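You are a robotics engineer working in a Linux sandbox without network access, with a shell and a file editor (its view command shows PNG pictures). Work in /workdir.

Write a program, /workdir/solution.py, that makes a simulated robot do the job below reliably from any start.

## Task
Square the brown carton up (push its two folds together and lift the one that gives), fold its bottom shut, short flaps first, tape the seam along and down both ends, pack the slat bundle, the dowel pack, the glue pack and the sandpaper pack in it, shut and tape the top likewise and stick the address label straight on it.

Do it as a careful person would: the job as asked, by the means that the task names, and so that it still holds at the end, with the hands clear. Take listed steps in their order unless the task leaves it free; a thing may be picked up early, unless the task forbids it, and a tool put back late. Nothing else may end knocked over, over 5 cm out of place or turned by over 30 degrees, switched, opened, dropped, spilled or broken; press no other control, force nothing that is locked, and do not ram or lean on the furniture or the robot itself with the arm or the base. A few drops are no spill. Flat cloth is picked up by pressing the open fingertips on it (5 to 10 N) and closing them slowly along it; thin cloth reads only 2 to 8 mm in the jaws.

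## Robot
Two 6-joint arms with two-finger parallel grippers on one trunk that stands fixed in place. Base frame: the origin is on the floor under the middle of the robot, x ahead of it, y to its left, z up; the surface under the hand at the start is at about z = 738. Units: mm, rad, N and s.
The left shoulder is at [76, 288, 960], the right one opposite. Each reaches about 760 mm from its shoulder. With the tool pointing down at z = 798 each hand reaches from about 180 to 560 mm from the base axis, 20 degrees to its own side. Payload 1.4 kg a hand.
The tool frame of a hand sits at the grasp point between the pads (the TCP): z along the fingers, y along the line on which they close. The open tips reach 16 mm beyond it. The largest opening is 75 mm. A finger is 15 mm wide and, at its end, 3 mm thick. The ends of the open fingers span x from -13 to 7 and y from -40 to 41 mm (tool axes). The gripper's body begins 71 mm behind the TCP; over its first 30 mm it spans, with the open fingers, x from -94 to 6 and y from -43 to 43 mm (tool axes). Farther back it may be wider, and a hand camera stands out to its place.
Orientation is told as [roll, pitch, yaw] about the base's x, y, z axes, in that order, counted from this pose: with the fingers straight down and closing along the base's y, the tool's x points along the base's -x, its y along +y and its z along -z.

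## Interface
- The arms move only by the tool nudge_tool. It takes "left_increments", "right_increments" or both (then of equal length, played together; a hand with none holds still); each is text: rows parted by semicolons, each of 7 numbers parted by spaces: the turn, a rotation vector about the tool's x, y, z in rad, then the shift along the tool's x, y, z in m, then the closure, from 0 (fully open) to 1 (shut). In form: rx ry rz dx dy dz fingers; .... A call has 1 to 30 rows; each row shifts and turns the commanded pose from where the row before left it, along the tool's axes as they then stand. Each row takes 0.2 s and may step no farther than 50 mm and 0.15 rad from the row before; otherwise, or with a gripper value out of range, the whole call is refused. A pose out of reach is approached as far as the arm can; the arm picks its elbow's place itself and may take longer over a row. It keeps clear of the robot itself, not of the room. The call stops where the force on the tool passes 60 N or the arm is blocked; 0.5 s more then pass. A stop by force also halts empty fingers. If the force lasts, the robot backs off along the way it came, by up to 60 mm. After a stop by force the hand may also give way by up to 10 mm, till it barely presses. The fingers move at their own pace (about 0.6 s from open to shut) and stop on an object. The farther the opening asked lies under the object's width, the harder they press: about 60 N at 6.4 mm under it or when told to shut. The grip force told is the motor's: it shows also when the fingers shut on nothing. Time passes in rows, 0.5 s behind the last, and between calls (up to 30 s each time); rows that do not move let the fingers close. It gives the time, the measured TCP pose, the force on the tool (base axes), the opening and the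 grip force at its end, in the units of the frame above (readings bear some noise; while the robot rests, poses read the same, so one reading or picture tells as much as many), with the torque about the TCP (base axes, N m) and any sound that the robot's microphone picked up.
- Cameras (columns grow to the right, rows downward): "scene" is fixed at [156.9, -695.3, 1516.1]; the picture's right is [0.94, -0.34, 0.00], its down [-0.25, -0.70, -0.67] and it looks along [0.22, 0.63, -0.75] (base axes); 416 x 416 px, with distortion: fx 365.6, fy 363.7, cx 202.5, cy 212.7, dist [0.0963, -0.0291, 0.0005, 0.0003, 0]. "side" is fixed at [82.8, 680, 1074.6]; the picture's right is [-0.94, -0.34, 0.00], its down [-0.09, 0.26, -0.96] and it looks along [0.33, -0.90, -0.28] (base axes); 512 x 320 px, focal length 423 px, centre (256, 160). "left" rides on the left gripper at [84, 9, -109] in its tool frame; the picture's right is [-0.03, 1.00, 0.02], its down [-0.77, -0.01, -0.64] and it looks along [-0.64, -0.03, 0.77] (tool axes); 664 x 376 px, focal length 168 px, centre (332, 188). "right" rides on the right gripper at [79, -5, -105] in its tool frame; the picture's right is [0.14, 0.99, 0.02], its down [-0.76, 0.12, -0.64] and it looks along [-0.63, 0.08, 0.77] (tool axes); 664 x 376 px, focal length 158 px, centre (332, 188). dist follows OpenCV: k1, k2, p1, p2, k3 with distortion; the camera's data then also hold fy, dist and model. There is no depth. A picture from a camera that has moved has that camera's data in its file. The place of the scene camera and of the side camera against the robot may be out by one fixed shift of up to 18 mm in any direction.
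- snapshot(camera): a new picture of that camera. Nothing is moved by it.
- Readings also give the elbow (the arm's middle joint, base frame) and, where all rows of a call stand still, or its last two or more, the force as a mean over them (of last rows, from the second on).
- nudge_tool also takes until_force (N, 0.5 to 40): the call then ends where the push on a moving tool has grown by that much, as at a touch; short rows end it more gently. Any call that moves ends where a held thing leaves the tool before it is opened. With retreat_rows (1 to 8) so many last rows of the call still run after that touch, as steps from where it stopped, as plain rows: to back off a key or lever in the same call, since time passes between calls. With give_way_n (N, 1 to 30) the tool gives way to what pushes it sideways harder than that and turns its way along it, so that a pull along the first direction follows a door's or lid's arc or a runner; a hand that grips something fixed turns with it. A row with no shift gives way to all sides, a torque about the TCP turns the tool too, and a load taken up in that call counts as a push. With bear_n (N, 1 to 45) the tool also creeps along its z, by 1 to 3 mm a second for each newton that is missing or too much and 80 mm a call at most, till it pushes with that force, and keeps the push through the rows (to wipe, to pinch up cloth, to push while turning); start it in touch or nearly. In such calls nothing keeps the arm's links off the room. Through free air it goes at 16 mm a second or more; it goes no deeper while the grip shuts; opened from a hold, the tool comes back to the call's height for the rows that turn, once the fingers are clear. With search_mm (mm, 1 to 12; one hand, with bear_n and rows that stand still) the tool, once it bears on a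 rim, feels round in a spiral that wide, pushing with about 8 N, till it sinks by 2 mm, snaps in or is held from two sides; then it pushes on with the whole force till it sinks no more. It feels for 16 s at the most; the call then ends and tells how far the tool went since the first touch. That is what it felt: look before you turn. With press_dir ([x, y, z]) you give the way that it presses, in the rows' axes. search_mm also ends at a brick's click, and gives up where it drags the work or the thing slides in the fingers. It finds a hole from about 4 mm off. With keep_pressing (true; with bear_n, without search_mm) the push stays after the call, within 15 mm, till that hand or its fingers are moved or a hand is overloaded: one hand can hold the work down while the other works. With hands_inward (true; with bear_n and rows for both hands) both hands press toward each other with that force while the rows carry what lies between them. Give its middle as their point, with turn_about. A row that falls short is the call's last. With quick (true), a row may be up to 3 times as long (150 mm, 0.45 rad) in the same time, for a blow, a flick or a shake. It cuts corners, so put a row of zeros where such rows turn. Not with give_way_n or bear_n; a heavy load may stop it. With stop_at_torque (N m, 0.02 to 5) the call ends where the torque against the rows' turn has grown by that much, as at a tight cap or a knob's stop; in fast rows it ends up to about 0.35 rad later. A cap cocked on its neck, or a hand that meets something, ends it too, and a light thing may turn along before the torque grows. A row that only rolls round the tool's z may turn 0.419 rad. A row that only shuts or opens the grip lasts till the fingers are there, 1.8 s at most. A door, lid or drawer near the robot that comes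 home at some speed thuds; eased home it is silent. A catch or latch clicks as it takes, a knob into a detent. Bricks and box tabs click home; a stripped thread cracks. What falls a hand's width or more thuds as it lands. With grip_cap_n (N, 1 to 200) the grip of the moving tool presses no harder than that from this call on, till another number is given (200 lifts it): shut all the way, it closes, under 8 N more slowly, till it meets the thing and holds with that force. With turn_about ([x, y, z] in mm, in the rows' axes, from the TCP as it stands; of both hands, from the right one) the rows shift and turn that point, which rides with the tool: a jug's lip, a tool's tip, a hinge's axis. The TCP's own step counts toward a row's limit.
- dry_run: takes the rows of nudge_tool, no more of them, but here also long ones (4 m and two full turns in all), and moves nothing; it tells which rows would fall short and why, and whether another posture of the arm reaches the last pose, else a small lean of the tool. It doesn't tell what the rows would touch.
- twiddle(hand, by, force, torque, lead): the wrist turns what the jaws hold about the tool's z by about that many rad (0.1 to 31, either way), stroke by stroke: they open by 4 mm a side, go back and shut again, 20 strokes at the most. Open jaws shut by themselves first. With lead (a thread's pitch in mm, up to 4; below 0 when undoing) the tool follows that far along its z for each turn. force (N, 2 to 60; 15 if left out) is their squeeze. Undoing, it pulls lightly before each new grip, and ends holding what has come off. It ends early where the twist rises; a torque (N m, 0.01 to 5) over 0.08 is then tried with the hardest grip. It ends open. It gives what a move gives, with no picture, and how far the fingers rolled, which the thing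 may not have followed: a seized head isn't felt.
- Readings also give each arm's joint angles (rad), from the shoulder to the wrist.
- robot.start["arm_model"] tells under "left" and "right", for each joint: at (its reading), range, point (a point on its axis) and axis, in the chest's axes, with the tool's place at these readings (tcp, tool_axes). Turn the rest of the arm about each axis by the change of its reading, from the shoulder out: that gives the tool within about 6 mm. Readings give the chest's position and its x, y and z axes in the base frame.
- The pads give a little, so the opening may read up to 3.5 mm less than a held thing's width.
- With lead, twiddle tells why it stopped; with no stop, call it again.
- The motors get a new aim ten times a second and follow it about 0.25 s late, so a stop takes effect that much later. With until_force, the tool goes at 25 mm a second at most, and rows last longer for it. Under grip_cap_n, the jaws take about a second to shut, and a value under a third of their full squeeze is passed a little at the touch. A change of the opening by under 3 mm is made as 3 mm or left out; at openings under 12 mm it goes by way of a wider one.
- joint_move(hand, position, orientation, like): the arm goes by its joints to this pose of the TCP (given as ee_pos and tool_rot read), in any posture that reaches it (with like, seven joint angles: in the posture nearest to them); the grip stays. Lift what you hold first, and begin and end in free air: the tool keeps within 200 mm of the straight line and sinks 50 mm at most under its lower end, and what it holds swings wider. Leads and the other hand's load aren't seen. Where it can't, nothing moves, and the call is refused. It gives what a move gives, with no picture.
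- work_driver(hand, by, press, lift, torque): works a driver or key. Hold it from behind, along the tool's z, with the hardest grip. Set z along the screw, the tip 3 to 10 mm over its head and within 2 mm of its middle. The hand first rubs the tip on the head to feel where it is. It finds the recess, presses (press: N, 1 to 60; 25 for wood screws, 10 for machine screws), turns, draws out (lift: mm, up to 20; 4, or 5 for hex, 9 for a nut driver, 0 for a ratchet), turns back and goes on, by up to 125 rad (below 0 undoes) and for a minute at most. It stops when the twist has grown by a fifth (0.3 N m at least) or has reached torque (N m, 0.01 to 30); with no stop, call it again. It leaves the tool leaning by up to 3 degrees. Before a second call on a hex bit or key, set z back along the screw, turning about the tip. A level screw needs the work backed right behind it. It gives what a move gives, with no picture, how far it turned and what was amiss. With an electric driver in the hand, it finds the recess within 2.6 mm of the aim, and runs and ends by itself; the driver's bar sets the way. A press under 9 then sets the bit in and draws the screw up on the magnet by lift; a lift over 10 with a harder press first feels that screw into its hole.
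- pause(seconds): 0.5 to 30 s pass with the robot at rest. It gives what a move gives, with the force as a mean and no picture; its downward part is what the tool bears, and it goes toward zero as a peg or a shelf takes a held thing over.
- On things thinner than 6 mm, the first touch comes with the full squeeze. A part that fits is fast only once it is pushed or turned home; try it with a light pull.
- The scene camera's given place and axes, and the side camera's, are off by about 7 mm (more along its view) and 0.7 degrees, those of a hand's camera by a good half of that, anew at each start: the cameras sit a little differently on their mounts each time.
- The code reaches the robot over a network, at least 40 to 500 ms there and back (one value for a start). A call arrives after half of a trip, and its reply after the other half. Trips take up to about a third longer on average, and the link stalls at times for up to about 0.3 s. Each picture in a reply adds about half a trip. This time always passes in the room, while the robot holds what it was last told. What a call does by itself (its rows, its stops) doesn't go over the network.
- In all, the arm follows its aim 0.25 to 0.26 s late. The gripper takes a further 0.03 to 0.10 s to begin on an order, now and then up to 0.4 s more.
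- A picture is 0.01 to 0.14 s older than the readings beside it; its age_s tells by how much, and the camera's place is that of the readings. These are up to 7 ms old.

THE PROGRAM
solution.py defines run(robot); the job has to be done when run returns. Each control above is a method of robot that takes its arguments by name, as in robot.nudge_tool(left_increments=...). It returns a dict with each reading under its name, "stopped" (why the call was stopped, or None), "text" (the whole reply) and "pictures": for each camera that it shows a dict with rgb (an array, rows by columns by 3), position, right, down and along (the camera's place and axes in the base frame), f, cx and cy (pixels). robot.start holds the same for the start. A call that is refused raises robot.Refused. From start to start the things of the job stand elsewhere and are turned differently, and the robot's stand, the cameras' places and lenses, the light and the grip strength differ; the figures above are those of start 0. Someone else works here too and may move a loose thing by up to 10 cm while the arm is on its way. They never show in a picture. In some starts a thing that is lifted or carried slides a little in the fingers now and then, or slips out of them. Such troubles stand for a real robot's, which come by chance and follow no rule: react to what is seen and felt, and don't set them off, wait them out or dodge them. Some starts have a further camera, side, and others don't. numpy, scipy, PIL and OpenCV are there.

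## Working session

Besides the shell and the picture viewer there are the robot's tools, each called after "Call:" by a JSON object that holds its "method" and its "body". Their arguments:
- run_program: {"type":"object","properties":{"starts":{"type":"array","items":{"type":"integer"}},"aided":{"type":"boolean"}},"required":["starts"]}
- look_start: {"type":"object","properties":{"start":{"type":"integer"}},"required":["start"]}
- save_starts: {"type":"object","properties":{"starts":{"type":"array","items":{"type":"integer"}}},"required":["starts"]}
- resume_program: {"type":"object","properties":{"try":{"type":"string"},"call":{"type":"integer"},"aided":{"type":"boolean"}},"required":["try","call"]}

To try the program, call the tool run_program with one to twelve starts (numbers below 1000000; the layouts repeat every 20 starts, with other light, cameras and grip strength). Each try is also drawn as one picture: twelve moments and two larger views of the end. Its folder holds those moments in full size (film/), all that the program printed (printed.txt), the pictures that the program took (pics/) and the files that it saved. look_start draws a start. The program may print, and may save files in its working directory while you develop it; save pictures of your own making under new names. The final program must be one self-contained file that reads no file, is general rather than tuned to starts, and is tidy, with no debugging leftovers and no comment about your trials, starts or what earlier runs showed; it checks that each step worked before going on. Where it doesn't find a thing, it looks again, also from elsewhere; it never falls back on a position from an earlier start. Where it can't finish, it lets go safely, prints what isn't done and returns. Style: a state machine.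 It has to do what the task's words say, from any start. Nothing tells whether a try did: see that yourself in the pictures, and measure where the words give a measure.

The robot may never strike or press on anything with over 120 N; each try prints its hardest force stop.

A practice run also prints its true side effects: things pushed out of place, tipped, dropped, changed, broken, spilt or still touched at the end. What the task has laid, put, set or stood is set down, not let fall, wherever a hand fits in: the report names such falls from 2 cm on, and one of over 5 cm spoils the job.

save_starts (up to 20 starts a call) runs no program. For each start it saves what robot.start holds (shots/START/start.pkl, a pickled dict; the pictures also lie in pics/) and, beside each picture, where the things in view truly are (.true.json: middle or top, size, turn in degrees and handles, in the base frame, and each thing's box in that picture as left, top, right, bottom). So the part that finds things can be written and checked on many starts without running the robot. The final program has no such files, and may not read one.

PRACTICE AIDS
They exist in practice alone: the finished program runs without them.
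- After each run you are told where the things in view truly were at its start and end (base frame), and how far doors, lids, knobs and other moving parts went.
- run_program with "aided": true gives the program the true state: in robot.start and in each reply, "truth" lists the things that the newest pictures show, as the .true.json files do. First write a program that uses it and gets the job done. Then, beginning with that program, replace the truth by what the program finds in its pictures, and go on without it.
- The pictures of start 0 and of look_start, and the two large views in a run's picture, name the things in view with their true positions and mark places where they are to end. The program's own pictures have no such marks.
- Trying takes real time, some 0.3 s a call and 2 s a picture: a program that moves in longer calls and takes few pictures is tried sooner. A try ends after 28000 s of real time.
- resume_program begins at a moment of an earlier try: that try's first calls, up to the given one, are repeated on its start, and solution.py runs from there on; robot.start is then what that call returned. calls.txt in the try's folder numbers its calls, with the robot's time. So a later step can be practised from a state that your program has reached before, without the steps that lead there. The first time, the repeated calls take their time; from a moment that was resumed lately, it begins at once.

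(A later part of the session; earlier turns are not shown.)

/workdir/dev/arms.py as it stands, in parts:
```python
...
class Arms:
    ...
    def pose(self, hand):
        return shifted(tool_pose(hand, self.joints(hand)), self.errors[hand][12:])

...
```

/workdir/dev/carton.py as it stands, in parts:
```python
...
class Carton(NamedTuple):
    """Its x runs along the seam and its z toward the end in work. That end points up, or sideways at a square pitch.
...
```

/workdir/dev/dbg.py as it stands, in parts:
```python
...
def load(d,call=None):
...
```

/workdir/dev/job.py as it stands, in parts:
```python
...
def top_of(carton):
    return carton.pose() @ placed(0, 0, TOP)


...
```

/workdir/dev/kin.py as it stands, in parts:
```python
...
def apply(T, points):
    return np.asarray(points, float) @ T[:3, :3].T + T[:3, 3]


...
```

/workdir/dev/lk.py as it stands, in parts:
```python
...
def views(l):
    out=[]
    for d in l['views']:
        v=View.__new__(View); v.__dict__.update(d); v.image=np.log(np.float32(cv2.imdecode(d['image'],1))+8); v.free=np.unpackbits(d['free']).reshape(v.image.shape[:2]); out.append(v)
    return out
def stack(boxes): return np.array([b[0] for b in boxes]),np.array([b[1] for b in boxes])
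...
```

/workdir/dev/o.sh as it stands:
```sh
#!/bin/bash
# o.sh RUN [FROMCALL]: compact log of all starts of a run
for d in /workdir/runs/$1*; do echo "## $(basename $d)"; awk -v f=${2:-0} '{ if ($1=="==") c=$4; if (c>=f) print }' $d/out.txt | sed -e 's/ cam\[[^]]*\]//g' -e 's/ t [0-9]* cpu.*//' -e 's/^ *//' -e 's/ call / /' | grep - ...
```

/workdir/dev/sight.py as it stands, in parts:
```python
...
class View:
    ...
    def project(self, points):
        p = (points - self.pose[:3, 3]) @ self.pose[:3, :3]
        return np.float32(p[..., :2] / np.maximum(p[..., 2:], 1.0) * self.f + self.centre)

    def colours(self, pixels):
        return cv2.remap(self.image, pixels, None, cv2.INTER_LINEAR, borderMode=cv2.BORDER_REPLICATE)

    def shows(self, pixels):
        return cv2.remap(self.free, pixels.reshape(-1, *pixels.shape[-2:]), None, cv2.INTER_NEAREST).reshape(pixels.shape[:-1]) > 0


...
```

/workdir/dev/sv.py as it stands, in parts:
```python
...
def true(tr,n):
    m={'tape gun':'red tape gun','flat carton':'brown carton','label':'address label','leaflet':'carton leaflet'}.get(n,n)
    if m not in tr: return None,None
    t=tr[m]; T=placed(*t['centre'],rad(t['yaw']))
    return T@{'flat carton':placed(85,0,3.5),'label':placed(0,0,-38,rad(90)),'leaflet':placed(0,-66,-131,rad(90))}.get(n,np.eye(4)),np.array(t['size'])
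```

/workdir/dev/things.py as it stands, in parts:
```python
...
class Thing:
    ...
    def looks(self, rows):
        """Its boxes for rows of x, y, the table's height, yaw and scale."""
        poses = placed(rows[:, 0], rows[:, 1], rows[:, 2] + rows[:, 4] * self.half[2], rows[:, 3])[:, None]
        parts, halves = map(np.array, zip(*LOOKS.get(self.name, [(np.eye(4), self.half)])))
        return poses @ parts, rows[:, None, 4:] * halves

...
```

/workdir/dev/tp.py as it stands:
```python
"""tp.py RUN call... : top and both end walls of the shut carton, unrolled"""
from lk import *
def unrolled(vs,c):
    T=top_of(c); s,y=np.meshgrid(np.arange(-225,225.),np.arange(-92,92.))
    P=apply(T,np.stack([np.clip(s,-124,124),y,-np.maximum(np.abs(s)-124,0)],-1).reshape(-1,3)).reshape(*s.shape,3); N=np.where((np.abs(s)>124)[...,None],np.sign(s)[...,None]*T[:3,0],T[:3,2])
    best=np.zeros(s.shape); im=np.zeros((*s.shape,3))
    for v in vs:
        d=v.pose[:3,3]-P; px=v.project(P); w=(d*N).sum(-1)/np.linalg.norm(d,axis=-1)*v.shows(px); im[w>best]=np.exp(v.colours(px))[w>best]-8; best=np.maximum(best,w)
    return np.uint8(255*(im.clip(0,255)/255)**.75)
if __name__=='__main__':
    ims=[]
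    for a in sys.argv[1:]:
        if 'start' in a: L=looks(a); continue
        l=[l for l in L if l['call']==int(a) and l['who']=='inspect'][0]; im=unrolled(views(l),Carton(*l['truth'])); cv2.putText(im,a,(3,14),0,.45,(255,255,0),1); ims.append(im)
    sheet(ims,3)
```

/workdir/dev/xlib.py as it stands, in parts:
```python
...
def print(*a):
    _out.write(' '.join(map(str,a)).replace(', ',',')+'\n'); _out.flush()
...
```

```bash
cd /workdir/dev; cat > tq.py <<'E'
from tp import *
for r in ('057_start21','057_start22','057_start4','059_start28','059_start31'):
    for l in looks(r):
        if l['who']=='inspect' and l['state']=='tape' and l['truth']:
            c=Carton(*l['truth']); vs=views(l); T=top_of(c); s,y=np.meshgrid(np.arange(-190,191,20.),[-12,-6,0,6,12,-50,-42,42,50])
            P=apply(T,np.stack([np.clip(s,-124,124),y,-np.maximum(np.abs(s)-124,0)],-1).reshape(-1,3)).reshape(*s.shape,3); N=np.where((np.abs(s)>124)[...,None],np.sign(s)[...,None]*T[:3,0],T[:3,2])
            for v in vs:
                d=v.pose[:3,3]-P; px=v.project(P); w=((d*N).sum(-1)/np.linalg.norm(d,axis=-1)*v.shows(px)).min(0); col=v.colours(px); D=np.median(col[:5],0)-np.median(col[5:],0)
                print(r[9:],l['call'],v.hand[0],' '.join('%3.0f'%(100*(x[0]-x[2])) if k>.15 else '  .' for x,k in zip(D,w)), np.round(100*D[13]))
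E
python3 tq.py; python3 - <<'E'
import json
for t in json.load(open('/workdir/shots/0/pics/000_scene.true.json')) if 1 else []:
    if isinstance(t,dict) and ('label' in t.get('name','') or 'top flap' in t.get('name','')): print(str(t)[:420])
E
```

```text
28 356 l  -0   1   2   0   4   3  -4  -0  -0  51  66  67  68   .   .   .   .   .   .   . [4 -15 -61]
28 356 r   .   .   .   .   1   0  -1  -1   1  93  95  90  88  82  74  79   .   .   .   . [4 -17 -79]
28 424 l  -1  65  63  69  45  55  59  64  63  64  63  64   .   .   .   .   .   .   .   . [4 -16 -59]
28 424 r   .   .   .   .  98  97  99  94  93  88  79  74  66  60  57  62   .   .   .   . [6 -12 -54]
28 746 l  74  65   1   1   0   0  -0  -1  -2  66  64  67  66   .   .   .   .   .   .   . [4 -17 -62]
28 746 r   .   .   .   .   4  -1   1  -0  -2  92  89  85  83  78  76  79   .   .   .   . [4 -17 -74]
28 816 l  70  71  61  63  40  50  58  61  63  62  64   1   1   .   .   .   .   .   .   . [-1 0 1]
28 816 r   .   .   .   .  78  93  90  93  94  91  92  -1  -3  -3  -1  68   .   .   .   . [-1 1 2]
31 419 l  -1   1  -2  16  -7 -13 -13  39   .   .   .   .   .   .   .   .   .   .   .   . [120 119 120]
31 419 r   .   .   .   .  -5  -7  -6  -8  -9 -11  -5  -4  -3  -4  -1  -3   .   .   .   . [57 60 61]
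31 426 l  -2  -1  -1  11  -7  -7 -10 -27 -22  -6   .   .   .   .   .   .   .   .   .   . [20 20 20]
31 426 r   .   .   .   .   .   1   1   1   2  -4  -7 -12 -14 -17 -12  -5  -2  10   .   . [60 67 76]
31 453 l  -2   1  -2   5 -10 -21  -1  29   3   1 -19  -4  -3  -3  -6   9   .   .   .   . [30 33 34]
31 453 r   .   .   .   .  -0   0  -0   0  -0  -0   0  -0   0  -0   0  -0   .   .   .   . [2 1 2]
31 492 l   1  -1  -0  18  -3 -10 -11   9 -17  -8  46 -15 -12 -14  -5  20   .   .   .   . [63 67 77]
31 492 r   .   .   .   .  -0   1  -1  -0  -1   1   0   0   0   1   0  -1   .   .   .   . [-0 -1 -1]
```

```bash
cd /workdir; python3 - <<'E'
import json,glob
for f in glob.glob('/workdir/shots/0/pics/*scene*.true.json'):
    d=json.load(open(f)); print(type(d), d.keys() if isinstance(d,dict) else len(d))
    for k,v in d.items():
        if isinstance(v,list):
            for t in v:
                if 'label' in str(t)[:80] or 'front top' in str(t)[:80] or 'front bottom' in str(t)[:80] or k!='things': print(k,str(t)[:330])
        else: print(k,str(v)[:600])
E
ls runs/059_start28/pics | tail -22 | tr '\n' ' '
```

```text
<class 'dict'> dict_keys(['time_s', 'things'])
time_s 0.0
things {'name': 'address label', 'centre': [509.0, -488.0, 814.0], 'size': [76.0, 114.0, 0.0], 'yaw': -94.0, 'tilt': 0, 'foot_top_z': [813.0, 814.0], 'box': [295, 305, 366, 356]}
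things {'name': 'brown carton front top flap', 'centre': [419.0, -136.0, 740.0], 'handles': [[454.0, -138.0, 740.0]], 'moves': 'turns', 'axis': [-0.07, -1.0, 0.0], 'pivot': [376.0, -132.0, 740.0], 'now': 0.0, 'shut_open': [90.0, 0.0], 'box': [212, 203, 242, 249]}
908_left.json 908_left.png 909_right.json 909_right.png 910_side.json 910_side.png 912_side.json 912_side.png 913_left.json 913_left.png 914_right.json 914_right.png 918_side.json 918_side.png 919_left.json 919_left.png 920_right.json 920_right.png 928_left.json 928_left.png 930_right.json 930_right.png 
```

View /workdir/runs/059_start28/film.png

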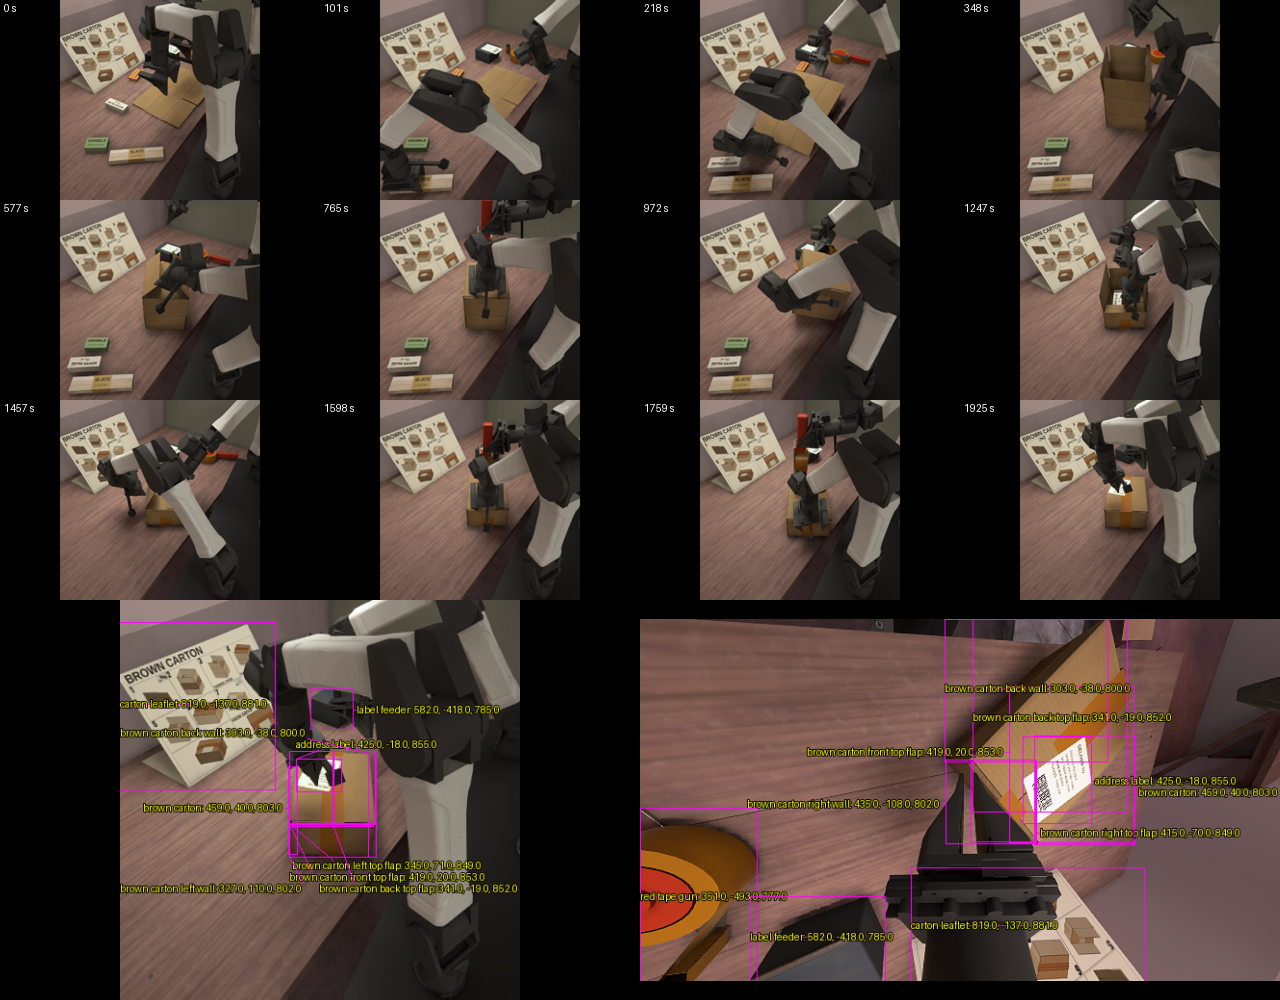

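```bash
cd /workdir; dev/o.sh 059_start28 816 | cut -c1-250; tail -42 runs/059_start28/moves.txt | cut -c1-150
```

```text
## 059_start28
== return_gun 816
820 plan move the tape gun 46 r az15 tilt30
== return_gun 832
== stick_label 836
label [55 50 50 49]
840 plan lay the label 55 r az-22 tilt58
840 plan press the label 26 l az-72 tilt20 r az102 tilt58
peek 845 C(380 4 y-63 p0 s0|90 90 90 90)  [381 126 187] [487 -400 74] {'centre': [556.0, -415.0, 823.0], 'yaw': -98.0, 'tilt': 0, 'foot_top_z': [822.0, 824.0]}
peek 848 C(380 4 y-63 p0 s0|90 90 90 90)  [381 126 187] [519 -411 85] {'centre': [560.0, -418.0, 835.0], 'yaw': -101.0, 'tilt': 6, 'foot_top_z': [823.0, 847.0]}
peek 851 C(380 4 y-63 p0 s0|90 90 90 90)  [381 126 187] [512 -410 176] {'centre': [543.0, -412.0, 899.0], 'yaw': -101.0, 'tilt': 44, 'foot_top_z': [857.0, 940.0]}
peek 857 C(380 4 y-63 p0 s0|90 90 90 90)  [378 107 176] [436 -17 194] {'centre': [433.0, -8.0, 903.0], 'yaw': 23.0, 'tilt': 76, 'foot_top_z': [855.0, 952.0]}
peek 861 C(381 5 y-63 p0 s0|90 90 90 90)  [378 107 176] [439 -10 124] {'centre': [435.0, -2.0, 876.0], 'yaw': 24.0, 'tilt': 86, 'foot_top_z': [854.0, 899.0]}
peek 867 C(382 5 y-63 p0 s0|90 90 90 90)  [409 53 108] [442 -40 113] {'centre': [430.0, -1.0, 869.0], 'yaw': 19.0, 'tilt': 28, 'foot_top_z': [858.0, 881.0]}
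877 inspect C(381 1 y-64 p0 s0|90 90 90 90) [] 
DONE
811 r [281 -578 10] e[3 -4 4] F[-0 0 1] w36
812 r [278 -572 59] e[-0 2 -6] F[1 1 -0] w36
813 l [381 126 186] e[-0 2 1] F[-2 0 -1] w75
815 r [362 -171 177] e[4 -2 -5] F[1 0 -1] w36
817 r [315 -485 185] e[2 1 -4] F[-0 0 -1] w36
819 r [202 -666 68] e[1 1 -3] F[0 -0 1] w36
821 r [201 -667 69] e[0 0 -2] F[1 -1 1] w48
822 r [283 -608 93] e[-6 -34 25] F[-1 0 -0] w48
823 r [289 -577 70] e[0 -3 1] F[-1 2 -0] w48
825 r [292 -573 14] e[1 0 1] F[1 -1 0] w48
826 r [290 -574 14] e[-1 -1 0] F[-2 1 0] w22
827 r [289 -575 23] e[-1 -1 -6] F[1 -0 -4] w22
828 r [311 -517 26] e[1 -4 -3] F[0 -1 -5] w22
829 r [312 -516 12] e[3 -3 1] F[-0 -0 -2] w22
830 r [314 -516 13] e[4 -2 2] F[1 -1 2] w22
831 r [312 -514 11] e[3 -1 1] F[-1 -0 0] w36
832 r [308 -510 62] e[-1 3 -6] F[0 0 -1] w36
833 r [279 -577 98] e[1 2 -6] F[-0 1 -1] w36
835 r [413 -415 113] e[-1 -1 -2] F[-0 -1 -1] w36
837 r [450 -344 120] e[-1 -1 -3] F[-2 -1 0] w36
839 r [510 -534 170] e[-1 -1 -7] F[2 -1 1] w36
841 r [510 -534 170] e[-1 -1 -7] F[0 -0 0] w30
842 r [518 -414 126] e[33 -15 54] F[1 -0 0] w30
843 r [487 -400 74] e[2 -2 2] F[-0 -1 0] w30
846 r [513 -409 72] e[-0 1 -0] F[-0 1 -0] w30
847 r [519 -411 85] e[6 -1 13] F[-2 0 1] w0
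849 r [512 -410 176] e[-1 0 -6] F[1 0 0] w0
852 l [382 128 186] e[1 4 1] F[-1 -1 -0] w0
853 l [378 107 176] e[2 4 1] F[-0 -0 0] w0
854 r [436 -17 194] e[1 -3 2] F[-4 -0 0] w0
858 r [439 -10 124] e[3 4 17] F[2 1 3] w0
862 l [409 53 108] e[13 -4 22] F[1 0 8] w0
863 l [409 53 108] e[13 -4 23] F[1 0 8] w0 | r [439 -11 119] e[3 3 11] F[0 1 1] w8
864 l [409 53 108] e[13 -4 23] F[0 1 7] w0 | r [442 -40 113] e[-1 4 6] F[-1 1 0] w8
868 l [410 50 107] e[13 -8 22] F[1 0 4] w0 | r [423 -125 173] e[-1 2 -4] F[2 -0 -1] w8
869 l [461 2 109] e[43 -22 -66] F[0 0 3] w0
870 l [402 9 118] e[-15 -14 -57] F[2 -1 -0] w0
871 l [379 57 117] e[-38 34 -58] F[-0 -1 -0] w0
872 l [444 41 108] e[27 17 -67] F[0 0 6] w0
873 l [418 30 172] e[1 6 -3] F[-0 -0 -1] w0
874 l [366 110 196] e[3 3 -0] F[2 -0 -0] w0
876 r [368 -165 134] e[4 3 -3] F[0 -0 -0] w8
```

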